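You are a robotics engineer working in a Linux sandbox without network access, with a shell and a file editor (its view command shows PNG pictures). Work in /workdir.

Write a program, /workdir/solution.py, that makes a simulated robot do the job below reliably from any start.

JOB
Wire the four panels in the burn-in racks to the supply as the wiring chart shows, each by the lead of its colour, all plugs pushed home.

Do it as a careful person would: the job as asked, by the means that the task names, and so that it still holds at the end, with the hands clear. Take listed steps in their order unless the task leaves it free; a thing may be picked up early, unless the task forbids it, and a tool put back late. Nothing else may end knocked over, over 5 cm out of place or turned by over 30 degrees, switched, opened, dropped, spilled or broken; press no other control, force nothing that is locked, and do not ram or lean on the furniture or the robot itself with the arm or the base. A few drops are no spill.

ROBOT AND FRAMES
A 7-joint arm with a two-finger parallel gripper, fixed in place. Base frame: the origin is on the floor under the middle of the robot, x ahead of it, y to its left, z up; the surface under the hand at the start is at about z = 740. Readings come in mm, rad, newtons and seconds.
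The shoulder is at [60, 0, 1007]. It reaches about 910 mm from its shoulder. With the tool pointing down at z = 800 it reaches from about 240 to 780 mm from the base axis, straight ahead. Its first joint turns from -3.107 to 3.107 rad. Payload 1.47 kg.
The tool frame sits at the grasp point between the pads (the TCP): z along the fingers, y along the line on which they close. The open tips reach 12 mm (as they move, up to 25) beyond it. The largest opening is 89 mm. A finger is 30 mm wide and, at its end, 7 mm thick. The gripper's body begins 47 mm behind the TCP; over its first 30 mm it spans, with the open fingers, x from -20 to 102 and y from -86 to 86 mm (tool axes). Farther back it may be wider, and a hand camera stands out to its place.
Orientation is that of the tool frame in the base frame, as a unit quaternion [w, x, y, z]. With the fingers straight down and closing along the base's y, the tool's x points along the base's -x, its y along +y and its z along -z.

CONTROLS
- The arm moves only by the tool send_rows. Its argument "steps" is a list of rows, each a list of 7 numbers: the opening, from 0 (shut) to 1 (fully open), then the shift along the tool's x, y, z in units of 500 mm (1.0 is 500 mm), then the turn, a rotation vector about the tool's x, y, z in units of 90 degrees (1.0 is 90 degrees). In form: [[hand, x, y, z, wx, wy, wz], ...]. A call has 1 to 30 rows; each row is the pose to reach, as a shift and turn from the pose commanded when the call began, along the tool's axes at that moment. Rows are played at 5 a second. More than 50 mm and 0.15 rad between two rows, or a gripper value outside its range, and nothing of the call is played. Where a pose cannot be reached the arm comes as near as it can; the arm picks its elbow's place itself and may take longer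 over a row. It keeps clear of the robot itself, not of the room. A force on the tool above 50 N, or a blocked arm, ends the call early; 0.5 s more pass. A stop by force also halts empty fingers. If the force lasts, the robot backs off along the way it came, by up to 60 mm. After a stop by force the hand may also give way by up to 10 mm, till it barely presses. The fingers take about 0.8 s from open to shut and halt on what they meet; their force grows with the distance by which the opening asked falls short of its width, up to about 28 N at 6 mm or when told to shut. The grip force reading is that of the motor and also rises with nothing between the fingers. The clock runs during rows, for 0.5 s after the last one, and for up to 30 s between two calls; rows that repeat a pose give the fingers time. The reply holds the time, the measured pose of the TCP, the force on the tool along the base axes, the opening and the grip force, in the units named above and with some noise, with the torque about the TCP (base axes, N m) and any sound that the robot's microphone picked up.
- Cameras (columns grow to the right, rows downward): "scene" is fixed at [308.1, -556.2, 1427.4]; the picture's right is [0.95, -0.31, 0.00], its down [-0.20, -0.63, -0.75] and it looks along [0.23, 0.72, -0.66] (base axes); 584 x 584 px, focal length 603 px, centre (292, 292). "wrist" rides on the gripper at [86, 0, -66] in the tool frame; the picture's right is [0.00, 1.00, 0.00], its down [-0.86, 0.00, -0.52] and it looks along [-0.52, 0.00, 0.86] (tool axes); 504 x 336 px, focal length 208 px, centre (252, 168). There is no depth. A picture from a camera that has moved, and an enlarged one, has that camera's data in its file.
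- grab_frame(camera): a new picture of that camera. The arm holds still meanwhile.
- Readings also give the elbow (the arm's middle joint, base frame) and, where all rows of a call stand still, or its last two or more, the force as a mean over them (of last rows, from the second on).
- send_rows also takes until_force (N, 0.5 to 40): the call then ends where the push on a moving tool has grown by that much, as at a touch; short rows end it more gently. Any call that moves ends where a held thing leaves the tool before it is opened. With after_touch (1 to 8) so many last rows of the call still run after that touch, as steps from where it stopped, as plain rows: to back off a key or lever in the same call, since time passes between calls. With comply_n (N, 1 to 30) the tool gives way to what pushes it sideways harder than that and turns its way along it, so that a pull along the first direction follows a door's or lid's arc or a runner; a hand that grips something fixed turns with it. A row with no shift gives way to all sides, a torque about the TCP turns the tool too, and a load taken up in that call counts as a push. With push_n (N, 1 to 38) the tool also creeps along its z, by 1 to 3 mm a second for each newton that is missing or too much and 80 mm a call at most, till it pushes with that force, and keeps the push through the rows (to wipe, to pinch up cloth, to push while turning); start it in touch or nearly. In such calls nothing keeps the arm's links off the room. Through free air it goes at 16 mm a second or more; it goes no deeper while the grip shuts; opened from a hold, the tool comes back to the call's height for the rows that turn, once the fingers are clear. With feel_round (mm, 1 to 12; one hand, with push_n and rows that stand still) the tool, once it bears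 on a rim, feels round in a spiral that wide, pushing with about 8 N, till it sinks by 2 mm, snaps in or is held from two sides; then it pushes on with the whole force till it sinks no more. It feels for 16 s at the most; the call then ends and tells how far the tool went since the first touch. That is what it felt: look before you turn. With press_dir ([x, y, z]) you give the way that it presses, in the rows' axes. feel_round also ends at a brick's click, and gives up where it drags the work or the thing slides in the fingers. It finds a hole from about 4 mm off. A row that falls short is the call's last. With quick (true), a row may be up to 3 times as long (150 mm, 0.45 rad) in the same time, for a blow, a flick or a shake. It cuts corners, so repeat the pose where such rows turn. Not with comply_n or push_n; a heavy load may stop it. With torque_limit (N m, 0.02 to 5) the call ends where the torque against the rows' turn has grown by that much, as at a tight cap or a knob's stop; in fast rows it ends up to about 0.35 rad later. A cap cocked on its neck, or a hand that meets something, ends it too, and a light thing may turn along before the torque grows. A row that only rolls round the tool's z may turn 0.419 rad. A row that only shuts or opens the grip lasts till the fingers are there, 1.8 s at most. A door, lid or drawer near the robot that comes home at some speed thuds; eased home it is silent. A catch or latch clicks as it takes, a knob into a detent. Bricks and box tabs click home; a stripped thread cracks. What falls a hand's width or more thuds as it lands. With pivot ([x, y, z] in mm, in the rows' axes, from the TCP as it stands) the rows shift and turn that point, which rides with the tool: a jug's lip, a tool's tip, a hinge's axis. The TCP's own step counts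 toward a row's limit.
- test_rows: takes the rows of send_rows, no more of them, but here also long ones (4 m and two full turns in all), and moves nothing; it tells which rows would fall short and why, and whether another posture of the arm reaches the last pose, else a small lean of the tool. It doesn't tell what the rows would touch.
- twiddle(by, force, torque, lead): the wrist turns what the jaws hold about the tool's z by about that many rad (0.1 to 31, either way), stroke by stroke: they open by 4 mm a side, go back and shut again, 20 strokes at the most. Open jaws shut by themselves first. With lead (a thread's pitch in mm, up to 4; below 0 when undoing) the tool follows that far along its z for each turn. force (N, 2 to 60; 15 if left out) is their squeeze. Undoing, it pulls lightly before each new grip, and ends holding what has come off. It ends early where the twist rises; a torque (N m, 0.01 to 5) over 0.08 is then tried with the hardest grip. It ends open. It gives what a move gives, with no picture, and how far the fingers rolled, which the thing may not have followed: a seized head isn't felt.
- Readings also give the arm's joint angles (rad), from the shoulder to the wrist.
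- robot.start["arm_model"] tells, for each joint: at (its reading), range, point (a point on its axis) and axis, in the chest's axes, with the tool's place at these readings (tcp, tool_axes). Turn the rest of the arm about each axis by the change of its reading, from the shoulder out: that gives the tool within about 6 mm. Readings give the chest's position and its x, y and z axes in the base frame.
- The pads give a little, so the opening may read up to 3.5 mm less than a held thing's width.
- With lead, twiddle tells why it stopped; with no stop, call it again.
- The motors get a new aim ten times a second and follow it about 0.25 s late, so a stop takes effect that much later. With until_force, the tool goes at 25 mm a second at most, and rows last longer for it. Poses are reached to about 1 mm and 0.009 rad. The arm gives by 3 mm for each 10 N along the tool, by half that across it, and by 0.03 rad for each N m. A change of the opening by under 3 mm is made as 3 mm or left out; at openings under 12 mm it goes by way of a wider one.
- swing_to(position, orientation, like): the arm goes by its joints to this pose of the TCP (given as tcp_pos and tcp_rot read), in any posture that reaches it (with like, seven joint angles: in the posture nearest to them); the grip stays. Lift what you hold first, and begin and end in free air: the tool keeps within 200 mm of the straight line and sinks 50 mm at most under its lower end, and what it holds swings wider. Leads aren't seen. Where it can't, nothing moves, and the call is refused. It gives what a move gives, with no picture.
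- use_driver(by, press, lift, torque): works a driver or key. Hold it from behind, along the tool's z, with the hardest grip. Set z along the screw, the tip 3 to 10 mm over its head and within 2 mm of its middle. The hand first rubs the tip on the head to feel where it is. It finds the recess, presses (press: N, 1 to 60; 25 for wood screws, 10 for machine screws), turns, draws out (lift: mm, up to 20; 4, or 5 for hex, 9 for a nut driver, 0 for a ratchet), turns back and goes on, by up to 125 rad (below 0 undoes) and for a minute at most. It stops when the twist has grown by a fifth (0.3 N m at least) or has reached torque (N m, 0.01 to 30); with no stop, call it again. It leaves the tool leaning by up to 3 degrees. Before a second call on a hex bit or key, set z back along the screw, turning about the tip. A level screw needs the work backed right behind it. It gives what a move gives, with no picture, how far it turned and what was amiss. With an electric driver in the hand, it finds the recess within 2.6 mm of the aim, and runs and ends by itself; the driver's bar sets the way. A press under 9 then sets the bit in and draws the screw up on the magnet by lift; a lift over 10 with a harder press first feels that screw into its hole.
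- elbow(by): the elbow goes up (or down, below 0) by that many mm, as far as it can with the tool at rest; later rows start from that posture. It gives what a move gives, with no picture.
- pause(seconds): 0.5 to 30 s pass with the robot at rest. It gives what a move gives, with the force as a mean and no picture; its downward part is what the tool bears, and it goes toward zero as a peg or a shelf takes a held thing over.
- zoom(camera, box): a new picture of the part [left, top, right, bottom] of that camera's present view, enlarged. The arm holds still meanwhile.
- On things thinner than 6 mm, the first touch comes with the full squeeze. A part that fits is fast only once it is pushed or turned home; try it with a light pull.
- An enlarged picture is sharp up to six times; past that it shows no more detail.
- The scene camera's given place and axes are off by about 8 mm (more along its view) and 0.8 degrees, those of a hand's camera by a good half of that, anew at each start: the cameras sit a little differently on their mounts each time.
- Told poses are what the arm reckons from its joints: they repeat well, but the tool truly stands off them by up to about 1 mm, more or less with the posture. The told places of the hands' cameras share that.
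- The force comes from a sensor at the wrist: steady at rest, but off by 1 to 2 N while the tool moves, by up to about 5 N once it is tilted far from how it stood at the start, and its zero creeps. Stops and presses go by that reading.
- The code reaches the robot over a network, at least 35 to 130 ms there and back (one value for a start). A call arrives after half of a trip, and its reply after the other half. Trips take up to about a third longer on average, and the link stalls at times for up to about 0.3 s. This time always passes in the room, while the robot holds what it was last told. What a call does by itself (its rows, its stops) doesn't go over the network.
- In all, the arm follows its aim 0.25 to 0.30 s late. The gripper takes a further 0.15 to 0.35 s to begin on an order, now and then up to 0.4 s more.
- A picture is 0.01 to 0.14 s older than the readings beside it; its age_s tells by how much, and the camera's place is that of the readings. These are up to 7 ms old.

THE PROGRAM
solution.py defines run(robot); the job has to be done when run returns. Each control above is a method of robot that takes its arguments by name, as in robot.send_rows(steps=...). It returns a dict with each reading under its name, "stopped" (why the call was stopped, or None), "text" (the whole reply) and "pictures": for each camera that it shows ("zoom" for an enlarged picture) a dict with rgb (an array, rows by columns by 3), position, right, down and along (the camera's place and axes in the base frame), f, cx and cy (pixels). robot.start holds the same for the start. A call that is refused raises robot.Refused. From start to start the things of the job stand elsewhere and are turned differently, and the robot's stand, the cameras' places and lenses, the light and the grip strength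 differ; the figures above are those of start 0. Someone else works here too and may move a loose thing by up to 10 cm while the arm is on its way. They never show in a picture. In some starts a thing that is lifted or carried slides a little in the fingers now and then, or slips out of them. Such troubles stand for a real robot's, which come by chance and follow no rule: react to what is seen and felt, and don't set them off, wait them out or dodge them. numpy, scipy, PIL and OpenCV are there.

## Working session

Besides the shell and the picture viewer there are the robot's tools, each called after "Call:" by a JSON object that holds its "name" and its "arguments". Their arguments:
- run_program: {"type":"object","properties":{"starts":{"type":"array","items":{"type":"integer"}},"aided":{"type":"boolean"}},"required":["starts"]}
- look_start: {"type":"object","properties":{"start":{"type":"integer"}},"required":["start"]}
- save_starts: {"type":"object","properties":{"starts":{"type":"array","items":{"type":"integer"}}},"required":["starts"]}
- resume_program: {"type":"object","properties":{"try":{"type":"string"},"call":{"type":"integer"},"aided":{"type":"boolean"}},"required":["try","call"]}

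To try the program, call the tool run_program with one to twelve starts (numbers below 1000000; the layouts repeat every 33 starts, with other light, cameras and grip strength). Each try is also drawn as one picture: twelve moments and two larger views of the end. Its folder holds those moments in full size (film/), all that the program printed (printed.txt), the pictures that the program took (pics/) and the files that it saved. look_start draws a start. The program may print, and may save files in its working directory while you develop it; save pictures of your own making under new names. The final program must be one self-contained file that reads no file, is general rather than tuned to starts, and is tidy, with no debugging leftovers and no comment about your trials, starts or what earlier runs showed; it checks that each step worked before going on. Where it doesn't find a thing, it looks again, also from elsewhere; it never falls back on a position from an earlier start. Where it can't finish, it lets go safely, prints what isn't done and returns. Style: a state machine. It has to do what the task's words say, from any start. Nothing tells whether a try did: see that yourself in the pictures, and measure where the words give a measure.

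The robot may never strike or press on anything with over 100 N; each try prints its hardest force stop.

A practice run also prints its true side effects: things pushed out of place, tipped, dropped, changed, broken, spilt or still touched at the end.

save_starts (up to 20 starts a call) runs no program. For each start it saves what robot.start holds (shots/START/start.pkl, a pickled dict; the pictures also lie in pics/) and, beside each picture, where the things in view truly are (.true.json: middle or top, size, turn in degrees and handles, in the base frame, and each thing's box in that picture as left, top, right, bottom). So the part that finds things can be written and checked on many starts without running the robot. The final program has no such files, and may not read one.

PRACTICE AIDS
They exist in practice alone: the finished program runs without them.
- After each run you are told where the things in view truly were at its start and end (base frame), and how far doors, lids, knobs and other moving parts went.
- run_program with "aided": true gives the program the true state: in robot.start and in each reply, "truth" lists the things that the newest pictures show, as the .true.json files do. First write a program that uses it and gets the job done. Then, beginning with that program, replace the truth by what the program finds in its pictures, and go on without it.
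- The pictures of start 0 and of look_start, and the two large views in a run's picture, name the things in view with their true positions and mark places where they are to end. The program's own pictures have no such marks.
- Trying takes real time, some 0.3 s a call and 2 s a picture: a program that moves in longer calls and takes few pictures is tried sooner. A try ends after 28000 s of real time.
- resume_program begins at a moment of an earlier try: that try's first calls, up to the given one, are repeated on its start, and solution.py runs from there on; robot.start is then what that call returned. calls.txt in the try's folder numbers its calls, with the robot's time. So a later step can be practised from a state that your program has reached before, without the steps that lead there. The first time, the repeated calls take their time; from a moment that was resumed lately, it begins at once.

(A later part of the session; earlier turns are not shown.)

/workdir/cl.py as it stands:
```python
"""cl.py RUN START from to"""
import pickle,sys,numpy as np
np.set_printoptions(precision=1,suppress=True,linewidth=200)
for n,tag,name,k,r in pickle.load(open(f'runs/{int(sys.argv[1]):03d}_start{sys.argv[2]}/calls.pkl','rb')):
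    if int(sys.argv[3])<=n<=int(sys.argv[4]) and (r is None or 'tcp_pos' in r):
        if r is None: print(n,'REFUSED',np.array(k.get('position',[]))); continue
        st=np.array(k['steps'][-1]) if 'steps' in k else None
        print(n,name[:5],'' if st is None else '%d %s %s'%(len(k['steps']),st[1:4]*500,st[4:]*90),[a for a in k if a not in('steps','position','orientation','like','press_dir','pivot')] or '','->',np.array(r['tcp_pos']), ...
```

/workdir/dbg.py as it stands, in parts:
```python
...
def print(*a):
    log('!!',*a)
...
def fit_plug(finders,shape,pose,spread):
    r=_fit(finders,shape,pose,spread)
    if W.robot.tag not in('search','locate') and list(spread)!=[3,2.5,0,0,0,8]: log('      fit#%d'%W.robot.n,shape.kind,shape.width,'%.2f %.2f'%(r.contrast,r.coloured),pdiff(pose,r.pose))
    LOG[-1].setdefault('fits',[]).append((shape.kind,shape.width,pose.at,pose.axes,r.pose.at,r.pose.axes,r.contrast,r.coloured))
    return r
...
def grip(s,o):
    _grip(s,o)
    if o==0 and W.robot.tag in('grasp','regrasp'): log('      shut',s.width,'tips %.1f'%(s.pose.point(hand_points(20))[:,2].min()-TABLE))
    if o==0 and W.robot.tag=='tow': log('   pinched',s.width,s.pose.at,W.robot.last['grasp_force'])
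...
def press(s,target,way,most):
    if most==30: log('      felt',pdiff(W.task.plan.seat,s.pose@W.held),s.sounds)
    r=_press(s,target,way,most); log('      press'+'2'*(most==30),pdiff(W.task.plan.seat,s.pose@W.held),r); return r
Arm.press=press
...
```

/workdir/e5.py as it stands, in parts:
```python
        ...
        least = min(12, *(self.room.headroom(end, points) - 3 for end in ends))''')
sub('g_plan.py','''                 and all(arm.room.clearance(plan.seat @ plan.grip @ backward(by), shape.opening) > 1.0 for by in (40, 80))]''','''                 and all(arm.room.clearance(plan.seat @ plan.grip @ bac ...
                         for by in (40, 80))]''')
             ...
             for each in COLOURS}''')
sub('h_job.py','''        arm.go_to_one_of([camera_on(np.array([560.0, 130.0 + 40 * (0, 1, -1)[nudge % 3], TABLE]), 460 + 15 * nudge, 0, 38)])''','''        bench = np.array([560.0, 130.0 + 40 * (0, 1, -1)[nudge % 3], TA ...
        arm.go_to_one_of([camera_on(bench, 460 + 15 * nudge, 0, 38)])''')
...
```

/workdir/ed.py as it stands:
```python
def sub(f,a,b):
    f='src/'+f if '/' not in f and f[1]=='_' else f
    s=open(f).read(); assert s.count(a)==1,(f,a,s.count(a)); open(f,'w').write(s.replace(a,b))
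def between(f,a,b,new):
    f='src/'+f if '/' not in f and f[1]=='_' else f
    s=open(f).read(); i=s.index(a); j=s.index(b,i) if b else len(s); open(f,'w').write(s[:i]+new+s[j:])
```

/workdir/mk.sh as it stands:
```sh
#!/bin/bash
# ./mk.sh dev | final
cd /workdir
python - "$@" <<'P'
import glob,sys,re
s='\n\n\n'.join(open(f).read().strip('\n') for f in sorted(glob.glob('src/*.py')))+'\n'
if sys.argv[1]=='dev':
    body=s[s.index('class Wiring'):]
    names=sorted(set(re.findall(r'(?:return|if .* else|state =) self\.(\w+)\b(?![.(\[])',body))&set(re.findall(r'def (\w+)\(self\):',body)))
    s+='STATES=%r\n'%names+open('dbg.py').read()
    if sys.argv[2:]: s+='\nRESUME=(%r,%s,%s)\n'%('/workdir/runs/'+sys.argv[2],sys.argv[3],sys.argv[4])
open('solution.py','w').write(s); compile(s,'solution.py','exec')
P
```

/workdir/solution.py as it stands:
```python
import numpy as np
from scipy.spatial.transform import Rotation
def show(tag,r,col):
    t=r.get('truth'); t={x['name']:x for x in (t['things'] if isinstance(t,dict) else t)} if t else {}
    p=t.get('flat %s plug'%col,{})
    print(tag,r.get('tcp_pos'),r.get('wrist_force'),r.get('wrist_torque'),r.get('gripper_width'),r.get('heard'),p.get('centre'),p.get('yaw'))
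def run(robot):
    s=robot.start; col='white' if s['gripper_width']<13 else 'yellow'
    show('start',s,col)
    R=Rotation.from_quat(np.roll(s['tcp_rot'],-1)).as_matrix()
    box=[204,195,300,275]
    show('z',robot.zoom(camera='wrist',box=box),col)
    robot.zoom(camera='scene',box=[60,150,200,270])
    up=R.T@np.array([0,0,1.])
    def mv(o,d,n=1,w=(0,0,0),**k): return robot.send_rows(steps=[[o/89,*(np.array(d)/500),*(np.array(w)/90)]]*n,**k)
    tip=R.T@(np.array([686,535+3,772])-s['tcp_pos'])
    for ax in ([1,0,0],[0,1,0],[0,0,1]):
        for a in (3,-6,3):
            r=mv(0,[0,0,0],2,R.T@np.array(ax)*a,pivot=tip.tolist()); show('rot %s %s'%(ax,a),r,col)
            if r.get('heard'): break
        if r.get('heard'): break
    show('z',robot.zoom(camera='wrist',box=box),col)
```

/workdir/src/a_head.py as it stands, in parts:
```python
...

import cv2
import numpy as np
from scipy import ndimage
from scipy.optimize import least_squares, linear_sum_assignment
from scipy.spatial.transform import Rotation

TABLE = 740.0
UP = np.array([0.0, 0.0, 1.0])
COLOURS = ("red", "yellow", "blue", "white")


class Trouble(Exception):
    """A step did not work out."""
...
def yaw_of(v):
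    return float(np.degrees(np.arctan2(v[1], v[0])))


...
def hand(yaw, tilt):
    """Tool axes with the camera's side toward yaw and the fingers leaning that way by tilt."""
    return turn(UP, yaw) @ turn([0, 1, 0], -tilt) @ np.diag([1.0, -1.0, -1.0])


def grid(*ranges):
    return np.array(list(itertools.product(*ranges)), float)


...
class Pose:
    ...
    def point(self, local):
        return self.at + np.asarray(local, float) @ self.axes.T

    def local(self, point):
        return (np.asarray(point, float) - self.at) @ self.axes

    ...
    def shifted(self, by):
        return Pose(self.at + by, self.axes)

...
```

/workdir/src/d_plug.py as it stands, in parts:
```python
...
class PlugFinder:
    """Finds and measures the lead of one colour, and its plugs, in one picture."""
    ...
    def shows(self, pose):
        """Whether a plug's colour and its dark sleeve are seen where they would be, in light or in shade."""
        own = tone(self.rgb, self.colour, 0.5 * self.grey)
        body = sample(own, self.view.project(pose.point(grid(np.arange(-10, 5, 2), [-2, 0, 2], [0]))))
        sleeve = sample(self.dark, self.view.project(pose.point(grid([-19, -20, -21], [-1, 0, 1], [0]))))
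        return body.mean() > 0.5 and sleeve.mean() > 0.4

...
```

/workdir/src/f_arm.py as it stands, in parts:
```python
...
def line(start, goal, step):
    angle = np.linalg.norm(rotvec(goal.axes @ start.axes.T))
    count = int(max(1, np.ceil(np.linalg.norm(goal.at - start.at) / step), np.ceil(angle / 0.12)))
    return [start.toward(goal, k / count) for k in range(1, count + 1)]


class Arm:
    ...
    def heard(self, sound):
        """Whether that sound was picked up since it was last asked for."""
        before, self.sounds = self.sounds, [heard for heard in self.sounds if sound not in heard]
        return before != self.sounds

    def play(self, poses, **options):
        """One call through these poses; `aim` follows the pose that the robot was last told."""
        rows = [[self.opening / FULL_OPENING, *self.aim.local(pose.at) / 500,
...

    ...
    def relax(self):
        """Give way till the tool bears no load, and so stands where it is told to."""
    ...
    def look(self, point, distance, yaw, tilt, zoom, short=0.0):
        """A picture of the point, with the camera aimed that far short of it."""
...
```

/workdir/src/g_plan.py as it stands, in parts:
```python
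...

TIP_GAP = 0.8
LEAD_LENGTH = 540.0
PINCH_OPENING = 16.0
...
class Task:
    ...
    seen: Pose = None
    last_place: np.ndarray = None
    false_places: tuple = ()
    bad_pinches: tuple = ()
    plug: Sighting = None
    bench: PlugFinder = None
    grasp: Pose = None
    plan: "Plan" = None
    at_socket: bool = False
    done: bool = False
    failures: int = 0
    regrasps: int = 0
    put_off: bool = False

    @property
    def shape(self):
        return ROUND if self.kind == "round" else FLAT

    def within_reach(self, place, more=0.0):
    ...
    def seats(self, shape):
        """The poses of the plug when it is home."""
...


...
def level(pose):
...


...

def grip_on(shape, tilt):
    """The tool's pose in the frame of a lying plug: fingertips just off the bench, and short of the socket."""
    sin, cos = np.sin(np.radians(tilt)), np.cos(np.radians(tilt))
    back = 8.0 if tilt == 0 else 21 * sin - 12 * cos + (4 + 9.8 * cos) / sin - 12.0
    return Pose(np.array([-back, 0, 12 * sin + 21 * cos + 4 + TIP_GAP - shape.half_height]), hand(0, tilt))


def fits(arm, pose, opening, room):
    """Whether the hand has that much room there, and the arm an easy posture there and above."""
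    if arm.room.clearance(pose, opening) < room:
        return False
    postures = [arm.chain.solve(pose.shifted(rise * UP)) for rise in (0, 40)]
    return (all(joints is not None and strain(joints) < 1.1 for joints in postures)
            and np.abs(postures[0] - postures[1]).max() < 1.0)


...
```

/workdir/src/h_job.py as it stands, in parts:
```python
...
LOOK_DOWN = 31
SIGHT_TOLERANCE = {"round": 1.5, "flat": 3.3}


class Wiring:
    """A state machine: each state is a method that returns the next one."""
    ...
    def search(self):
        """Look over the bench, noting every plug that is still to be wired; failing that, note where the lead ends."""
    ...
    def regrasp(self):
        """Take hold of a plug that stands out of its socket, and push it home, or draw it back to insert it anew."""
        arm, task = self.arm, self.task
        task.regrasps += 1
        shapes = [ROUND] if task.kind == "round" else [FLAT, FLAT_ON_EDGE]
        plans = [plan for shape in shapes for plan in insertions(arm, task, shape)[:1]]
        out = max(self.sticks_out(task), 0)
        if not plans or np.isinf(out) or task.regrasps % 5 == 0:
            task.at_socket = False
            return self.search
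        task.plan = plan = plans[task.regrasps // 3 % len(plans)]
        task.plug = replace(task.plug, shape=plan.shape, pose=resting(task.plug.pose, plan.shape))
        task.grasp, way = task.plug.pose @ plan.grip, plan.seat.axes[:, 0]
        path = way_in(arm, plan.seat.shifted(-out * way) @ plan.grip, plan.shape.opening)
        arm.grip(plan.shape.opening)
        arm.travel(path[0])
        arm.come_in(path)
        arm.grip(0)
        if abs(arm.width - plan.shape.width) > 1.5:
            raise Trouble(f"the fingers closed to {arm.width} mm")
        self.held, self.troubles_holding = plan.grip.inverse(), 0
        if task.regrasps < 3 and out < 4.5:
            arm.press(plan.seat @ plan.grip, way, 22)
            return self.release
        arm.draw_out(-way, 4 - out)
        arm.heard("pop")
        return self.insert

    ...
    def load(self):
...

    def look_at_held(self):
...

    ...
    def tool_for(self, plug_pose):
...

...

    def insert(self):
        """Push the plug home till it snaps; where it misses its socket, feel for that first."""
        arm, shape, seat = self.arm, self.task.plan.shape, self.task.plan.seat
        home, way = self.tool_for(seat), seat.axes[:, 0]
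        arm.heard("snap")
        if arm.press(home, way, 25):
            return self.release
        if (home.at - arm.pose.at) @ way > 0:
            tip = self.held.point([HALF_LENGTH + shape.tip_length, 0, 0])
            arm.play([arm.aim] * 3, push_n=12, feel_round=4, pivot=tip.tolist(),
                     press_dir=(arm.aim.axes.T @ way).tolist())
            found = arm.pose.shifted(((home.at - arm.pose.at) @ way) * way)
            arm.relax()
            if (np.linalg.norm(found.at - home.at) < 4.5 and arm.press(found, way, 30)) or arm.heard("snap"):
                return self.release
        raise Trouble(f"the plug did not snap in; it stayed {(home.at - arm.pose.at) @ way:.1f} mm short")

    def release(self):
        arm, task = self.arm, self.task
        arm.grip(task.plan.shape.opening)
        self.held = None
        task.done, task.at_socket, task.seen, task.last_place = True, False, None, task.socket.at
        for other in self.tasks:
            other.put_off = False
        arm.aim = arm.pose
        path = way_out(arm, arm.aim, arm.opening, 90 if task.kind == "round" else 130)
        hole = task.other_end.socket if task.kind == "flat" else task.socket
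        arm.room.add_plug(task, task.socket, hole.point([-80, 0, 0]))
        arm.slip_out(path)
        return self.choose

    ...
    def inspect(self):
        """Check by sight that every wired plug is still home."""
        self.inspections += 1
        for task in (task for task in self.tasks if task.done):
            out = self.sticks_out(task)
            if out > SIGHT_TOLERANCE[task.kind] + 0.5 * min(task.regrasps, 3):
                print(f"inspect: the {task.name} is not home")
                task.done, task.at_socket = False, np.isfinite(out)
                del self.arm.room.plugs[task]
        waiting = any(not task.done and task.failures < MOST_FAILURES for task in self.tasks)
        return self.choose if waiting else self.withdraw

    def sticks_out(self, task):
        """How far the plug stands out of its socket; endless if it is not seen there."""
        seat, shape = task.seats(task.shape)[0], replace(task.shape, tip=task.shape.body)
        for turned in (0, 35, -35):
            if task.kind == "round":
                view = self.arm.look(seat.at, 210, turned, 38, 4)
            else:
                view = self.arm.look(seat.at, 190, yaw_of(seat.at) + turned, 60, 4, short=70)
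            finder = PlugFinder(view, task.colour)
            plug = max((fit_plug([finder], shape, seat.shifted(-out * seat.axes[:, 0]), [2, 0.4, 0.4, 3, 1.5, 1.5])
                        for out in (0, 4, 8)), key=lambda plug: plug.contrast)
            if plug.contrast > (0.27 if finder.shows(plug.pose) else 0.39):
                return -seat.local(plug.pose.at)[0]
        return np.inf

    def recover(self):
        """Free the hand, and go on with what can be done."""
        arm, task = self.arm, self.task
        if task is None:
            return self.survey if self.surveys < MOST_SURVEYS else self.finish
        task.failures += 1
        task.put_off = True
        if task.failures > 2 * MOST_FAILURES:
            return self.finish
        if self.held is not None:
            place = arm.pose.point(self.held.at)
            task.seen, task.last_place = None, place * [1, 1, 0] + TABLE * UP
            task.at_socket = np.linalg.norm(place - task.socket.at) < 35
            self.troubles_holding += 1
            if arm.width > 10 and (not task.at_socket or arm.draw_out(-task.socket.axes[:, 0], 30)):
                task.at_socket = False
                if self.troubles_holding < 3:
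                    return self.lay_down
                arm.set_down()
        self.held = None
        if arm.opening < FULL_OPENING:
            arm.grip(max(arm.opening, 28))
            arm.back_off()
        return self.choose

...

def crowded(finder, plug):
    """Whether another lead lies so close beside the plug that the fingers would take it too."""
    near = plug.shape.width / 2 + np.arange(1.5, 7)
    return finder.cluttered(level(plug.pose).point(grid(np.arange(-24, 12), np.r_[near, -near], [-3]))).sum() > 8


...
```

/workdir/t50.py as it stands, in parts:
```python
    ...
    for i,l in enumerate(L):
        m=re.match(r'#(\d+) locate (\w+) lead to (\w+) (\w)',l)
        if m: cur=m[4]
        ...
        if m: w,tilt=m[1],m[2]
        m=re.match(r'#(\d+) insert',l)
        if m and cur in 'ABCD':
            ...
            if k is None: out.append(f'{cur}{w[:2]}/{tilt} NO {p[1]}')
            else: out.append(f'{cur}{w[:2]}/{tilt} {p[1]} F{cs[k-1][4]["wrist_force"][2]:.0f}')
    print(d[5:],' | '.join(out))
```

```bash
cd /workdir && grep -h "mount" runs/039_start*/log.txt | cut -c1-160; cat src/c_fix.py | sed -n 60,125p
```

```text
   mount [ 1.1 -1.9 -2.2] [array([655. ,  56.1, 779.7]), array([684.9, 435.1, 775.7])]
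   mount [ 4.8 -1.6 -0.1] [array([656.2, 157.9, 777.7]), array([685.6, 537.8, 775.1])]
   mount [ 2.3 -2.  12.9] [array([654.7, 106. , 780.9]), array([685. , 485.5, 776.2])]
   mount [ 1.8  4.  -0.7] [array([705.7, 106.5, 779.3]), array([735.5, 486. , 774.9])]
   mount [-0.5 -3.3 -8. ] [array([655.9, 104.9, 778.5]), array([687.3, 484.7, 774.1])]
   mount [-1.5  3.6 -2.3] [array([656.1, 105.4, 779.5]), array([685.4, 484.7, 774.8])]
   mount [  0.1   2.3 -11.7] [array([654.3, 104.1, 779.3]), array([685.2, 483.6, 774.4])]
   mount [ 1.5 -3.1 -0.3] [array([656.2, 106.1, 780.4]), array([685.7, 485.9, 775.1])]
   mount [ 1.8 -1.8  4.4] [array([653.5,  55.7, 779.3]), array([683.8, 434.8, 774.6])]
   mount [-1.  -6.3  5.9] [array([655.6, 105.9, 780.2]), array([685.8, 485.2, 775.6])]
   mount [ 1.5  0.5 -0.2] [array([654.4, 105.7, 780.7]), array([685.4, 485.5, 775.3])]
   mount [ 3.6 -4.1  8.2] [array([655.9, 105.6, 778.2]), array([684.9, 485. , 774.7])]
    share = bright / (ndimage.grey_closing(bright, size=(45, 45)) + 1)
    found = []
    for blob in blobs(ndimage.binary_fill_holes(share < 0.65), 60):
        outline = max(cv2.findContours(blob.astype(np.uint8), cv2.RETR_EXTERNAL, cv2.CHAIN_APPROX_NONE)[0], key=len)
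        if len(outline) < 12 or blob.sum() > 2500:
            continue
        wide, high = cv2.fitEllipse(outline)[1]
        if abs(np.pi * (wide + 1) * (high + 1) / 4 / blob.sum() - 1) < 0.07:
            core = ndimage.binary_erosion(blob, iterations=2)
            uv = middle_of(np.maximum(ramp(share, 0.85, 0.45) * grown(blob, 2), core))
            found.append((view.on_level(uv, TABLE + HOLE_HEIGHT), uv))
    found.sort(key=lambda item: -item[0][1])
    for four in itertools.combinations(found[:20], 4):
        steps = np.diff([place for place, _ in four], axis=0)
        if np.abs(steps - steps.mean(axis=0)).max() < 2.5 and abs(np.linalg.norm(steps[1]) - HOLE_PITCH) < 6:
            return np.array([uv for _, uv in four])
    return None


def triangulate(mount, sightings, heights):
    """Fit the camera's mount and the sockets' places to all sightings: (view, socket numbers, pixels)."""
    places = np.zeros((len(heights), 3))
    for view, numbers, uv in sightings:
        places[numbers] = view.on_level(uv, TABLE + heights[numbers[0]])

    def misses(x):
        mount.set(x[:6])
        points = x[6:].reshape(-1, 3)
        seen = [(view.project(points[numbers]) - uv).ravel() / view.pixels_per_mm(points[numbers[0]])
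                for view, numbers, uv in sightings]
        level = (points[:, 2] - TABLE - heights) / 6
        gaps = np.linalg.norm(points[[0, 2, 4]] - points[[1, 3, 7]], axis=1)
        spacing = gaps - [SLOT_PITCH, SLOT_PITCH, 3 * HOLE_PITCH]
        return np.concatenate(seen + [x[:3] / 25, x[3:6] / 3, level, spacing])

    fit = least_squares(misses, np.r_[np.zeros(6), places.ravel()], loss="soft_l1", f_scale=0.5)
    return fit.x[6:].reshape(-1, 3), float(np.sqrt(np.mean(misses(fit.x) ** 2)))


def glyph_scores(patch, names):
    """How well the bright sign in the middle of a patch matches each of these glyphs."""
    patch = cv2.normalize(patch, None, 0, 255, cv2.NORM_MINMAX).astype(np.uint8)
    mask = cv2.threshold(patch, 0, 1, cv2.THRESH_BINARY + cv2.THRESH_OTSU)[1]
    inside = [blob for blob in blobs(mask, 0.015 * mask.size) if blob.sum() == blob[1:-1, 1:-1].sum()]
    if not inside:
        return np.zeros(len(names))
    sign = max(inside, key=np.sum)
    sign = sign[ndimage.find_objects(sign.astype(int))[0]].astype(np.float32)
    sign = cv2.resize(sign, (6, 7), interpolation=cv2.INTER_AREA).ravel()
    shapes = [[cell == "#" for cell in GLYPHS[name].replace(" ", "")] for name in names]
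    return np.nan_to_num([np.corrcoef(sign, shape)[0, 1] for shape in shapes])


def label_scores(view, centre, right, up, names, dark=False):
    """Glyph scores of a label that spans centre +- right and +- up."""
    across, down = np.meshgrid(np.linspace(-1, 1, 72), np.linspace(-1, 1, 72))
    points = centre + across[..., None] * right - down[..., None] * up
    if not view.sees(centre, 8):
        return np.zeros(len(names))
    return glyph_scores(sample(view.rgb, view.project(points)).mean(axis=2) * (-1 if dark else 1), names)


def assign(scores, names):
    """Give each of four signs its own name; None where the signs leave a doubt."""
    scores = np.asarray(scores)
    rows, columns = linear_sum_assignment(-scores)
```

```bash
cd /workdir && cat > t51.py <<'E'
import pickle,glob,re,numpy as np,sys
for run in sys.argv[1:]:
  o=[]
  for d in sorted(glob.glob(f'runs/{int(run):03d}_start*')):
    try: C=pickle.load(open(d+'/calls.pkl','rb'))
    except Exception: continue
    g=[c[4]['grasp_force'] for c in C if c[1]=='insert' and c[4] and 'grasp_force' in c[4]]
    if g: o.append('%s:%.0f'%(d.split('start')[1],np.median(g)))
  print(run,' '.join(o))
E
python t51.py 29 30 31 32 33 34 35 36 37 38 39; python cl.py 39 102 203 222;  python cl.py 39 102 62 76
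```

```text
29 0:28 11:28 12:28 13:28 2:28 4:28 8:28 9:28
30 3:24 7:28
31 1:28 10:28 14:25 15:28 16:28 17:28 18:28 19:28 36:24 5:28 6:28 8:28
32 40:27 41:22 45:28 46:28 47:28 49:28 52:28 66:28 68:28 70:28 75:28 77:28
33 
34 
35 
36 
37 2:28 3:24 4:28 45:28 46:28 68:28
38 0:28 11:28 12:28 13:28 7:28 9:28
39 100:28 102:28 103:28 104:28 105:28 107:28 109:28 113:28 114:27 115:25 116:28 117:28
203 send_ 21 [ -0.  -0. 100.] [0. 0. 0.] ['until_force'] -> [617.6 110.1 797.8] [-0.4  0.3 -0.4] 11.5  
204 send_ 1 [2.  0.3 0.3] [0. 0. 0.]  -> [619.4 109.1 797.5] [0.  0.3 0. ] 11.5  
205 send_ 1 [ 2.  -0.4  0.1] [0. 0. 0.]  -> [621.2 110.  796.3] [-0.2 -0.3  0.1] 11.5  
206 send_ 1 [ 2.   0.3 -0.8] [0. 0. 0.]  -> [623.9 109.8 798. ] [-0.6  0.4 -0.1] 11.5  
207 send_ 1 [2.  0.1 0.4] [0. 0. 0.]  -> [625.7 109.9 797.5] [ 0.2  0.1 -0.4] 11.5  
208 send_ 1 [2.  0.2 0.1] [0. 0. 0.]  -> [627.  109.4 797.1] [-3.1  0.1  1.1] 11.5  
209 send_ 1 [ 2.  -0.2 -0.2] [0. 0. 0.]  -> [627.  109.4 797.2] [-6.2 -0.1  2.7] 11.5  
210 send_ 1 [ 3.5  0.1 -1.1] [0. 0. 0.]  -> [627.2 109.5 797.4] [-14.   -1.5   4.6] 11.5  
211 send_ 1 [ 3.5  0.6 -1.7] [0. 0. 0.]  -> [627.2 109.4 797.7] [-20.6  -1.1   4.5] 11.5  
212 send_ 1 [ 3.5  0.5 -1.7] [0. 0. 0.]  -> [628.6 109.3 797. ] [-24.   -0.6   4.4] 11.5  
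213 send_ 1 [ 3.5  0.3 -1.7] [0. 0. 0.]  -> [630.4 109.7 796.8] [-24.7  -0.8   1.9] 11.5  
214 send_ 1 [ 3.5  0.4 -0.8] [0. 0. 0.]  -> [638.8 108.4 799.1] [-12.9   0.5  -2.4] 11.5  
215 send_ 1 [ 3.5 -0.1  0.7] [0. 0. 0.]  -> [640.8 108.3 798.8] [-20.6  -0.5   1.5] 11.5  
216 send_ 1 [-9.7 -0.7  5.1] [0. 0. 0.]  -> [640.8 108.3 798.5] [-0.8  0.3 -0.1] 11.5  
217 send_ 1 [-5.  -0.  -0.1] [0. 0. 0.]  -> [639.5 108.5 798.5] [ 7.6  1.1 -4.3] 11.5  
218 send_ 1 [-5.  -0.3  1.3] [0. 0. 0.]  -> [630.9 108.  797.8] [-0.2 -0.2 -0.4] 11.5  
219 send_ 1 [-5.   0.2 -0. ] [0. 0. 0.]  -> [626.  108.6 797.5] [-0.1 -0.2  0.2] 11.5  
220 send_ 1 [-5.   0.2 -0.2] [0. 0. 0.]  -> [620.7 108.5 797.4] [0.1 0.2 0.1] 11.5  
221 send_ 1 [-5.   0.  -0.2] [0. 0. 0.]  -> [616.2 108.6 798.1] [-0.3  0.1 -0.2] 11.5  
222 send_ 1 [-5.   0.1 -0.1] [0. 0. 0.]  -> [610.8 108.4 798.1] [ 0.2 -0.2 -0.4] 11.5  
62 send_ 3 [0. 0. 8.] [0. 0. 0.] ['until_force'] -> [ 464.7 -134.   772.1] [-0.1 -0.1  0. ] 24.5  
63 send_ 2 [0. 0. 6.] [0. 0. 0.]  -> [ 465.3 -134.1  765.6] [-0.1  0.5  0.7] 24.5  
64 send_ 3 [0. 0. 0.] [0. 0. 0.]  -> [ 465.3 -134.1  765.7] [0.4 0.5 0.6] 11.5  
65 send_ 4 [  0.   0. -40.] [0. 0. 0.] ['until_force'] -> [ 465.8 -134.1  806.4] [-0.3  0.1 -0.2] 11.5  
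67 swing   -> [541.3  12.4 852.2] [ 0.2 -0.2 -0.4] 11.5  
68 swing   -> [617.5 158.3 898. ] [-0.1  0.  -0.1] 11.5  
70 send_ 21 [  0.  -0. 100.] [0. 0. 0.] ['until_force'] -> [617.7 157.7 797.5] [-0.3 -0.3 -0.3] 11.5  
71 send_ 1 [2.  0.1 0.1] [0. 0. 0.]  -> [618.9 158.  797.9] [-0.3  0.  -0.4] 11.5  
72 send_ 1 [2.  0.3 0.4] [0. 0. 0.]  -> [621.1 157.9 796.5] [ 0.   0.1 -0.2] 11.5  
73 send_ 1 [ 2.   0.2 -0.6] [0. 0. 0.]  -> [622.9 156.7 798.3] [-1.5 -0.8  0.7] 11.5  
74 send_ 1 [ 2.  -0.6  0.6] [0. 0. 0.]  -> [623.1 156.8 798.3] [-6.3 -2.6  3.6] 11.5  
75 send_ 1 [ 3.5  0.8 -1.4] [0. 0. 0.]  -> [625.6 156.6 798.2] [-8.5 -2.3  4.1] 11.5  
76 send_ 1 [ 3.5  0.7 -1.5] [0. 0. 0.]  -> [627.7 156.6 798.8] [-11.   -1.8   3.4] 11.5  
```

```bash
cd /workdir && cat > t52.py <<'E'
import pickle,glob,re,numpy as np,sys
import matplotlib; matplotlib.use('Agg'); import matplotlib.pyplot as plt
fig,ax=plt.subplots(2,1,figsize=(13,10))
for run in sys.argv[1:]:
  for d in sorted(glob.glob(f'runs/{int(run):03d}_start*')):
    C=pickle.load(open(d+'/calls.pkl','rb')); L=open(d+'/log.txt').read().split('\n')
    for i,l in enumerate(L):
        m=re.match(r'#(\d+) locate (\w+) lead to (\w+) (\w)',l)
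        if m: cur=m[4]
        m=re.match(r'#(\d+) insert',l)
        if m:
            n=int(m[1]); p=re.search(r'press \[\s*(\S+).*(True|False)',L[i+1] if 'press' in L[i+1] else L[i+2])
            if not p: continue
            cs=[]
            for c in C:
                if c[0]>n and c[4]:
                    if c[1]!='insert' or 'push_n' in c[3]: break
                    cs.append(c)
            flat=cur in 'ABCD'; way=np.array([0,0,-1.]) if flat else np.array([1.,0,0])
            x=np.array([np.array(c[4]['tcp_pos'])@way for c in cs]); f=np.array([-np.array(c[4]['wrist_force'])@way for c in cs])
            x=x-x[-1]+float(p[1]); k=next((j for j,c in enumerate(cs) if c[4].get('heard')=='snap'),None)
            e=k+1 if k is not None else int(np.argmax(f))+1
            ax[int(flat)].plot(x[:e],f[:e],'-' ,color='r' if k is None else 'g',lw=1.5 if k is None else .5)
            if k is not None: ax[int(flat)].plot(x[k],f[k],'k.'); ax[int(flat)].plot(x[k-1],f[k-1],'b.')
for a in ax: a.set_xlim(-13,6); a.set_ylim(-2,35); a.grid()
plt.tight_layout(); plt.savefig('v/a.png',dpi=80)
E
python t52.py 38 39
```

```text
Traceback (most recent call last):
  File "/workdir/t52.py", line 2, in <module>
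    import matplotlib; matplotlib.use('Agg'); import matplotlib.pyplot as plt
    ^^^^^^^^^^^^^^^^^
ModuleNotFoundError: No module named 'matplotlib'
```

View /workdir/v/a.png

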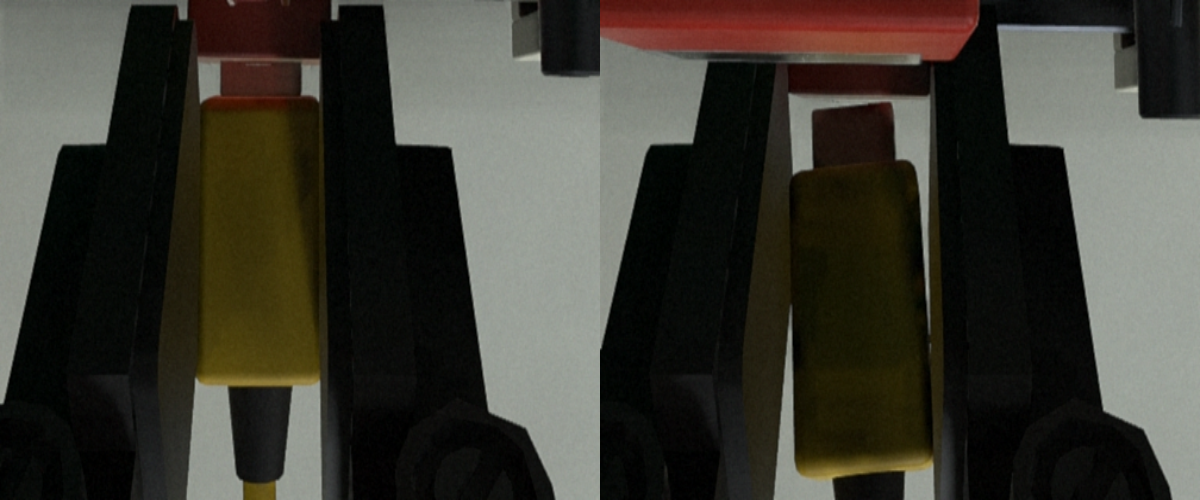

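```bash
cd /workdir && python - <<'E'
s=open('t52.py').read()
s=s.replace("import matplotlib; matplotlib.use('Agg'); import matplotlib.pyplot as plt\nfig,ax=plt.subplots(2,1,figsize=(13,10))","""import cv2
im=np.full((800,1000,3),255,np.uint8)
class Ax:
    def __init__(s,o):
        s.o=o
        for x in range(-12,7,2): cv2.line(im,s.p(x,0),s.p(x,35),(220,220,220)); cv2.putText(im,str(x),s.p(x,-2),0,.4,(0,0,0))
        for f in range(0,36,5): cv2.line(im,s.p(-13,f),s.p(6,f),(220,220,220)); cv2.putText(im,str(f),s.p(-13,f),0,.4,(0,0,0))
    def p(s,x,f): return (int((x+13)*52),int(s.o+370-f*10))
    def plot(s,x,f,st,color='',lw=1):
        if st=='-': cv2.polylines(im,[np.array([s.p(a,b) for a,b in zip(x,f)])],False,(0,0,255) if color=='r' else (0,170,0),1,16)
        else: cv2.circle(im,s.p(x,f),3,(0,0,0) if st=='k.' else (255,0,0),-1)
ax=[Ax(0),Ax(400)]""")
s=s[:s.index('for a in ax')]+"cv2.imwrite('v/a.png',im)\n"
open('t52.py','w').write(s)
E
python t52.py 38 39
```

```text
(no output)
```

View /workdir/v/a.png

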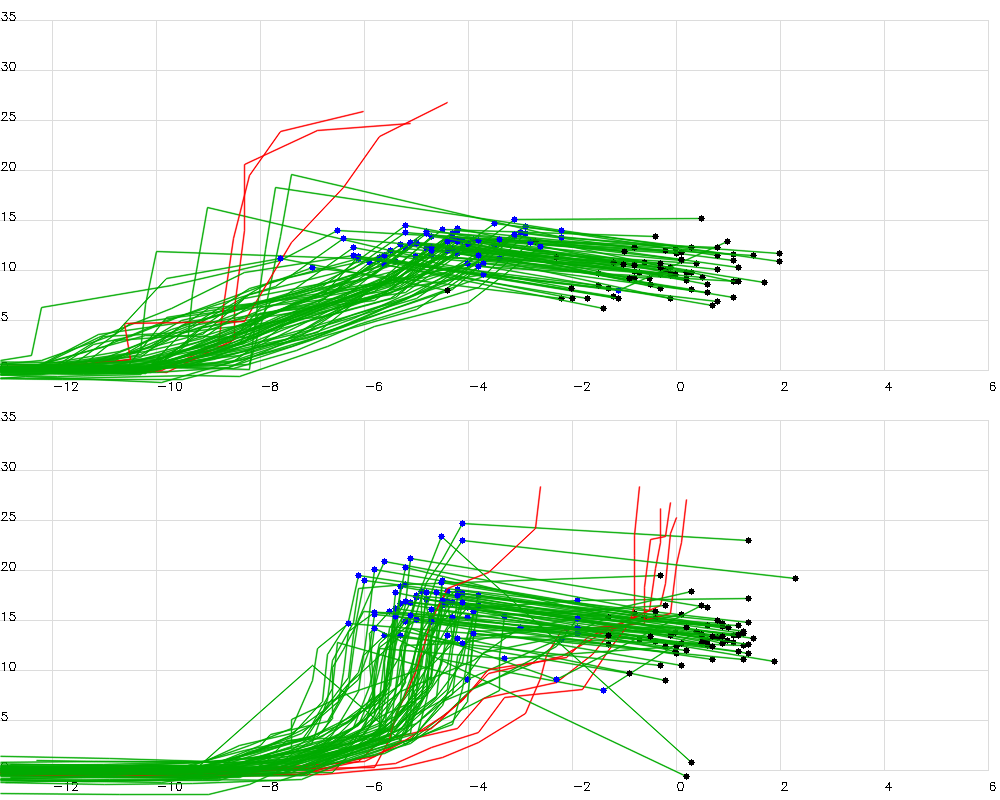

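```bash
cd /workdir && grep -c "heard pop" runs/0{29,30,31,32,38,39}_start*/log.txt | grep -v ":0"; grep -B3 "heard pop" runs/0{31,32,38,39}_start*/log.txt | grep -E "#[0-9]+ [a-z_]+ |pop" | cut -c1-140 | head -20
python - <<'E'
import glob,re,numpy as np
# fitted rotation and lateral offsets of plugs at inspection
rows=[]
for f in glob.glob('/workdir/runs/03[89]_start*/log.txt'):
    L=open(f).read().split('\n'); fits=[]
    for l in L:
        m=re.match(r'\s+fit#\d+ (\w+) \S+ (\S+) \S+ \[(.*?)\] \[(.*?)\]',l)
        if m: fits.append((m[1],float(m[2]),np.array(m[3].split(),float),np.array(m[4].split(),float)))
        m=re.match(r'\s+out (.*?) (\S+) (\[.*\]|None)',l)
        if m and fits:
            b=max(fits[-3:],key=lambda x:x[1]); rows.append((f[14:26],m[1],b[0],float(m[2]),np.linalg.norm(b[2][1:]),np.linalg.norm(b[3][1:]),b[1],m[3]))
for k in('round','flat'):
    r=[x for x in rows if x[2]==k]; print(k,len(r))
    for x in sorted(r,key=lambda x:-x[5])[:6]: print('  %s %s %s out %.1f lat %.1f rot %.1f c %.2f %s'%x)
E
```

```text
runs/032_start46/log.txt:1
runs/032_start46/log.txt-#243 recover 
runs/032_start46/log.txt-#243 lay_down 
runs/032_start46/log.txt:      #245 heard pop  [1.5, -2.1, -1.3]
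round 100
  039_start109 blue lead to channel 2 round out 0.5 lat 0.9 rot 3.7 c 0.47 [642.0, 153.0, 780.0]
  039_start109 blue lead to channel 2 round out 0.4 lat 0.9 rot 3.7 c 0.47 [642.0, 153.0, 780.0]
  039_start107 white lead to channel 1 round out -0.3 lat 0.3 rot 3.5 c 0.61 [642.0, 201.0, 780.0]
  039_start103 red lead to channel 4 round out 0.2 lat 0.6 rot 3.4 c 0.54 [642.0, 59.0, 780.0]
  039_start116 yellow lead to channel 3 round out -0.0 lat 0.9 rot 3.4 c 0.53 [642.0, 107.0, 780.0]
  039_start117 yellow lead to channel 3 round out 1.3 lat 0.4 rot 3.2 c 0.56 [642.0, 107.0, 779.0]
flat 126
  039_start102 yellow lead to panel A flat out 0.1 lat 2.9 rot 9.7 c 0.48 [682.0, 535.0, 792.0]
  039_start102 yellow lead to panel A flat out -0.4 lat 1.5 rot 9.5 c 0.45 [682.0, 534.0, 792.0]
  039_start107 white lead to panel B flat out -1.5 lat 0.3 rot 6.2 c 0.54 [684.0, 403.0, 790.0]
  039_start103 red lead to panel C flat out -4.1 lat 0.1 rot 4.2 c 0.35 [685.0, -124.0, 789.0]
  038_start7/l white lead to panel B flat out 0.6 lat 1.0 rot 3.9 c 0.48 [686.0, 403.0, 789.0]
  039_start107 red lead to panel C flat out -2.7 lat 0.2 rot 3.7 c 0.35 [685.0, -125.0, 789.0]
```

```bash
cd /workdir && cp -r src old/src_039 && python - <<'E'
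from ed import *
between('g_plan.py','def grip_on','def fits','''def grip_on(shape, tilt):
    """The tool's pose in the frame of a lying plug: fingertips just off the bench, and short of the socket."""
    sin, cos = np.sin(np.radians(tilt)), np.cos(np.radians(tilt))
    height = 12 * sin + 21 * cos + 4 + TIP_GAP - shape.half_height
    back = 8.0 if tilt == 0 else (25 - (height - BLOCK_WIDTH / 2) * cos) / sin + SOCKET_GAP - HALF_LENGTH
    return Pose(np.array([-back, 0, height]), hand(0, tilt))


''')
sub('g_plan.py','TIP_GAP = 0.8\n','TIP_GAP, SOCKET_GAP = 0.8, 2.6\n')
sub('g_plan.py','    at_socket: bool = False\n','    at_socket: bool = False\n    snapped: bool = False\n')
sub('h_job.py','SIGHT_TOLERANCE = {"round": 1.5, "flat": 3.3}\n','FIRST_PUSH = {"round": 16, "flat": 25}\nSIGHT_TOLERANCE = {"round": 1.5, "flat": 3.3}\n')
sub('h_job.py','''        if task.regrasps < 3 and out < 4.5:
            arm.press(plan.seat @ plan.grip, way, 22)
            return self.release
''','''        if task.snapped and task.regrasps < 3 and out < 4.5:
            arm.press(plan.seat @ plan.grip, way, 22)
            return self.release
        task.snapped = False
''')
between('h_job.py','    def insert(self)','    def release','''    def short_of_home(self):
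        """How far the tool still has to go, with the plug in the fingers as it was taken."""
        return -self.task.plan.seat.local(self.arm.pose.point(self.held.at))[0]

    def insert(self):
        """Push the plug home till it snaps; where it misses its socket, feel for that first."""
        arm, shape, seat = self.arm, self.task.plan.shape, self.task.plan.seat
        home, way = self.tool_for(seat), seat.axes[:, 0]
        arm.heard("snap")
        if arm.press(home, way, FIRST_PUSH[shape.kind]):
            return self.release
        if self.short_of_home() > 2:
            tip = self.held.point([HALF_LENGTH + shape.tip_length, 0, 0])
            arm.play([arm.aim] * 3, push_n=12, feel_round=4, pivot=tip.tolist(),
                     press_dir=(arm.aim.axes.T @ way).tolist())
            found = arm.pose.shifted(self.short_of_home() * way)
            arm.relax()
            if (np.linalg.norm(found.at - home.at) < 4.5 and arm.press(found, way, 26)) or arm.heard("snap"):
                return self.release
        return self.push_on

    def push_on(self):
        """Where the plug is part of the way in, grip it farther back, off the socket's rim, and push again."""
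        arm, shape, seat = self.arm, self.task.plan.shape, self.task.plan.seat
        way = seat.axes[:, 0]
        for _ in range(2):
            out = -seat.local(plug_at(self.look_at_held(), shape, seat).pose.at)[0]
            if max(out, self.short_of_home()) > shape.tip_length - 2.5:
                break
            arm.grip(shape.width + 5)
            arm.play([arm.aim.shifted(-max(out + 1.5 - self.short_of_home(), 2.5) * way)])
            arm.grip(0)
            if arm.press(arm.pose.shifted((out + 1) * way), way, 25):
                return self.release
        raise Trouble("the plug did not snap in")

''')
sub('h_job.py','''        task.done, task.at_socket, task.seen, task.last_place = True, False, None, task.socket.at
''','''        task.done = task.snapped = True
        task.at_socket, task.seen, task.last_place = False, None, task.socket.at
''')
between('h_job.py','    def sticks_out','    def recover','''    def sticks_out(self, task):
        """How far the plug stands out of its socket, as a leaning one does; endless if it is not seen there."""
        seat = task.seats(task.shape)[0]
        for turned in (0, 35, -35):
            if task.kind == "round":
                view = self.arm.look(seat.at, 210, turned, 38, 4)
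            else:
                view = self.arm.look(seat.at, 190, yaw_of(seat.at) + turned, 60, 4, short=70)
            finder = PlugFinder(view, task.colour)
            plug = plug_at(finder, task.shape, seat)
            if plug.contrast > (0.27 if finder.shows(plug.pose) else 0.39):
                leans = plug.pose.axes[:, 0] @ seat.axes[:, 0] < np.cos(np.radians(7))
                return max(-seat.local(plug.pose.at)[0], 5 if leans else 0)
        return np.inf

''')
sub('h_job.py','''        out = max(self.sticks_out(task), 0)
''','''        out = self.sticks_out(task)
''')
sub('h_job.py','''def crowded(finder, plug):''','''def plug_at(finder, shape, seat):
    """The best fit for a plug that is in its socket, or part of the way in."""
    shape = replace(shape, tip=shape.body)
    return max((fit_plug([finder], shape, seat.shifted(-out * seat.axes[:, 0]), [2, 0.4, 0.4, 3, 1.5, 1.5])
                for out in (0, 4, 8)), key=lambda plug: plug.contrast)


def crowded(finder, plug):''')
sub('h_job.py','''            task.at_socket = np.linalg.norm(place - task.socket.at) < 35
''','''            task.at_socket, task.snapped = np.linalg.norm(place - task.socket.at) < 35, False
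''')
sub('h_job.py','''            return self.release
        task.snapped = False
''','''            return self.release
''')
sub('./dbg.py',"if most==30: log","if most==26: log")
sub('./dbg.py',"'2'*(most==30)","'2'*(most==26)")
E
./mk.sh dev; python - <<'E'
import importlib.util,numpy as np
sp=importlib.util.spec_from_file_location('s','/workdir/solution.py'); m=importlib.util.module_from_spec(sp); import sys; sys.modules['s']=m; sp.loader.exec_module(m)
for sh in (m.FLAT,m.FLAT_ON_EDGE):
    print([ (t,np.round(m.grip_on(sh,t).at[[0,2]],1).tolist()) for t in (30,40,45,55,65)])
print(m.STATES)
E
cat hook_reseat.py hook_half.py
```

```text
[(30, [-14.5, 23.0]), (40, [-11.7, 22.6]), (45, [-11.3, 22.1]), (55, [-11.6, 20.7]), (65, [-12.5, 18.6])]
[(30, [-17.1, 21.5]), (40, [-13.5, 21.1]), (45, [-12.8, 20.6]), (55, [-12.6, 19.2]), (65, [-13.2, 17.1])]
['carry', 'choose', 'finish', 'grasp', 'insert', 'inspect', 'lay_down', 'locate', 'push_on', 'recover', 'regrasp', 'release', 'search', 'survey', 'tow', 'withdraw']

# flags every plug once, to practise the re-seating
_so2=Wiring.sticks_out
def sticks_out(s,task):
    r=_so2(s,task)
    return max(r,3.6) if s.robot.tag=='inspect' and not any(t.regrasps for t in s.tasks) and task.kind=="flat" and all(t.done for t in s.tasks if t.kind=="round") and s.inspections==1 else r
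Wiring.sticks_out=sticks_out

_ins=Wiring.insert
HALVED=set()
def insert(s):
    if s.task.name in HALVED: return _ins(s)
    HALVED.add(s.task.name)
    seat=s.task.plan.seat; home=s.tool_for(seat); way=seat.axes[:,0]
    s.arm.press(home,way,4)
    if s.arm.heard('snap'): return s.release
    s.arm.grip(s.task.plan.shape.opening); s.held=None; s.task.at_socket=True; s.task.seen=None; s.task.last_place=s.task.socket.at*[1,1,0]+TABLE*UP
    raise Trouble('TEST let go half way')
insert.__name__='insert'; Wiring.insert=insert
```

```bash
cd /workdir && cat > hook_deep.py <<'E'

# grips every plug too near its tip, to practise push_on
_g=Wiring.grasp; _i=Wiring.insert; DEEP={}
def grasp(s):
    t=s.task; DEEP['d']=0
    if t.plan is not None and t.failures<3:
        DEEP['d']=d=(8.5 if t.kind=='round' else 5.0); t.grasp=t.grasp.shifted(d*level(t.plug.pose).axes[:,0])
    return _g(s)
def insert(s):
    s.held=s.held.shifted(DEEP.get('d',0)*s.held.axes[:,0]); DEEP['d']=0
    return _i(s)
grasp.__name__='grasp'; insert.__name__='insert'; Wiring.grasp=grasp; Wiring.insert=insert
E
./mk.sh dev; cat hook_deep.py >> solution.py
```

```text
(no output)
```

Call:
{"name": "run_program", "arguments": {"starts": [102,41,3,104], "aided": true}}

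```text
start 102: the program ran to its end; ended at 1371 s after 1069 calls; force stops 1, the hardest at 50 N; side effects: none; picture: runs/043_start102/film.png
truly, at the start (base frame, mm): red test lead middle [438.0, 209.0, 742.0]; flat red plug middle [437.0, -52.0, 746.0], turned -94.0 degrees; round red plug middle [439.0, 471.0, 746.0], turned 3.0 degrees; yellow test lead middle [447.0, 118.0, 743.0]; flat yellow plug middle [395.0, 370.0, 746.0], turned -75.0 degrees; round yellow plug middle [466.0, -143.0, 746.0], turned 5.0 degrees; blue test lead middle [550.0, 79.0, 742.0]; flat blue plug middle [522.0, -180.0, 746.0], turned -113.0 degrees; round blue plug middle [578.0, 339.0, 746.0], turned -35.0 degrees; white test lead middle [568.0, 326.0, 742.0]; flat white plug middle [515.0, 581.0, 746.0], turned -95.0 degrees; round white plug middle [622.0, 69.0, 746.0], turned 14.0 degrees
truly, at the end (base frame, mm): red test lead middle [582.0, 56.0, 785.0]; flat red plug middle [683.0, -75.0, 790.0], turned 90.0 degrees; round red plug middle [642.0, 108.0, 780.0], turned 89.0 degrees; yellow test lead middle [605.0, 346.0, 785.0]; flat yellow plug middle [685.0, 535.0, 789.0], turned 90.0 degrees; round yellow plug middle [642.0, 156.0, 780.0], turned 101.0 degrees; blue test lead middle [597.0, 19.0, 787.0]; flat blue plug middle [686.0, -156.0, 789.0], turned 90.0 degrees; round blue plug middle [642.0, 204.0, 780.0], turned 89.0 degrees; white test lead middle [586.0, 362.0, 776.0]; flat white plug middle [686.0, 453.0, 790.0], turned 90.0 degrees; round white plug middle [642.0, 252.0, 780.0], turned -90.0 degrees
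done 8 fails [0, 3, 3, 3, 4, 1, 0, 0] calls 1069 clock 1371.4 cpu 77

start 41: the program ran to its end; ended at 1170 s after 881 calls; force stops 0; side effects: none; picture: runs/043_start41/film.png
truly, at the start (base frame, mm): red test lead middle [461.0, 91.0, 742.0]; flat red plug middle [478.0, -169.0, 746.0], turned -102.0 degrees; round red plug middle [443.0, 353.0, 746.0], turned 6.0 degrees; yellow test lead middle [555.0, 288.0, 743.0]; flat yellow plug middle [497.0, 541.0, 746.0], turned -76.0 degrees; round yellow plug middle [614.0, 33.0, 746.0], turned 13.0 degrees; blue test lead middle [563.0, 44.0, 743.0]; flat blue plug middle [542.0, -216.0, 746.0], turned -116.0 degrees; round blue plug middle [585.0, 305.0, 746.0], turned -1.0 degrees; white test lead middle [559.0, 172.0, 743.0]; flat white plug middle [565.0, 431.0, 746.0], turned -122.0 degrees; round white plug middle [563.0, -89.0, 746.0], turned -14.0 degrees
truly, at the end (base frame, mm): red test lead middle [567.0, -66.0, 785.0]; flat red plug middle [685.0, -125.0, 790.0], turned 90.0 degrees; round red plug middle [642.0, 58.0, 780.0], turned -74.0 degrees; yellow test lead middle [643.0, 288.0, 784.0]; flat yellow plug middle [686.0, 485.0, 789.0], turned 90.0 degrees; round yellow plug middle [642.0, 106.0, 780.0], turned -90.0 degrees; blue test lead middle [609.0, -33.0, 783.0]; flat blue plug middle [685.0, -207.0, 789.0], turned 90.0 degrees; round blue plug middle [642.0, 154.0, 780.0], turned 89.0 degrees; white test lead middle [635.0, 251.0, 779.0]; flat white plug middle [686.0, 403.0, 790.0], turned -90.0 degrees; round white plug middle [642.0, 202.0, 780.0], turned 90.0 degrees
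done 8 fails [3, 3, 6, 0, 0, 0, 1, 0] calls 881 clock 1170.1 cpu 73

start 3: the program ran to its end; ended at 1028 s after 777 calls; force stops 0; side effects: none; picture: runs/043_start3/film.png
truly, at the start (base frame, mm): red test lead middle [438.0, 209.0, 742.0]; flat red plug middle [437.0, -52.0, 746.0], turned -94.0 degrees; round red plug middle [439.0, 471.0, 746.0], turned 3.0 degrees; yellow test lead middle [447.0, 118.0, 743.0]; flat yellow plug middle [395.0, 370.0, 746.0], turned -75.0 degrees; round yellow plug middle [466.0, -143.0, 746.0], turned 5.0 degrees; blue test lead middle [550.0, 79.0, 742.0]; flat blue plug middle [522.0, -180.0, 746.0], turned -113.0 degrees; round blue plug middle [578.0, 339.0, 746.0], turned -35.0 degrees; white test lead middle [568.0, 326.0, 742.0]; flat white plug middle [515.0, 581.0, 746.0], turned -95.0 degrees; round white plug middle [622.0, 69.0, 746.0], turned 14.0 degrees
truly, at the end (base frame, mm): red test lead middle [587.0, 52.0, 789.0]; flat red plug middle [685.0, -74.0, 791.0], turned 91.0 degrees; round red plug middle [642.0, 108.0, 780.0], turned 129.0 degrees; yellow test lead middle [606.0, 344.0, 785.0]; flat yellow plug middle [684.0, 535.0, 790.0], turned 92.0 degrees; round yellow plug middle [642.0, 156.0, 780.0], turned 103.0 degrees; blue test lead middle [640.0, 21.0, 774.0]; flat blue plug middle [686.0, -156.0, 790.0], turned 90.0 degrees; round blue plug middle [642.0, 204.0, 780.0], turned -89.0 degrees; white test lead middle [585.0, 352.0, 776.0]; flat white plug middle [686.0, 453.0, 789.0], turned 90.0 degrees; round white plug middle [642.0, 252.0, 779.0], turned -90.0 degrees
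done 8 fails [1, 3, 1, 0, 0, 1, 0, 1] calls 777 clock 1027.7 cpu 55

start 104: the program ran to its end; ended at 539 s after 428 calls; force stops 0; side effects: none; picture: runs/043_start104/film.png
truly, at the start (base frame, mm): red test lead middle [560.0, 0.0, 742.0]; flat red plug middle [601.0, -254.0, 746.0], turned -89.0 degrees; round red plug middle [496.0, 252.0, 746.0], turned 11.0 degrees; yellow test lead middle [506.0, 132.0, 742.0]; flat yellow plug middle [467.0, 389.0, 746.0], turned -116.0 degrees; round yellow plug middle [551.0, -125.0, 746.0], turned 6.0 degrees; blue test lead middle [583.0, 19.0, 744.0]; flat blue plug middle [485.0, -215.0, 746.0], turned 151.0 degrees; round blue plug middle [625.0, 266.0, 746.0], turned 7.0 degrees; white test lead middle [584.0, 189.0, 742.0]; flat white plug middle [558.0, 448.0, 746.0], turned -96.0 degrees; round white plug middle [611.0, -71.0, 746.0], turned 8.0 degrees
truly, at the end (base frame, mm): red test lead middle [644.0, 34.0, 798.0]; flat red plug middle [732.0, -124.0, 790.0], turned 89.0 degrees; round red plug middle [692.0, 58.0, 780.0], turned -79.0 degrees; yellow test lead middle [651.0, 286.0, 801.0]; flat yellow plug middle [734.0, 485.0, 790.0], turned 90.0 degrees; round yellow plug middle [692.0, 106.0, 780.0], turned 94.0 degrees; blue test lead middle [651.0, -14.0, 797.0]; flat blue plug middle [734.0, -206.0, 790.0], turned 89.0 degrees; round blue plug middle [692.0, 154.0, 779.0], turned -21.0 degrees; white test lead middle [633.0, 261.0, 792.0]; flat white plug middle [735.0, 404.0, 789.0], turned 90.0 degrees; round white plug middle [692.0, 202.0, 780.0], turned 90.0 degrees
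done 8 fails [0, 1, 0, 0, 0, 0, 0, 0] calls 428 clock 539.1 cpu 29
```

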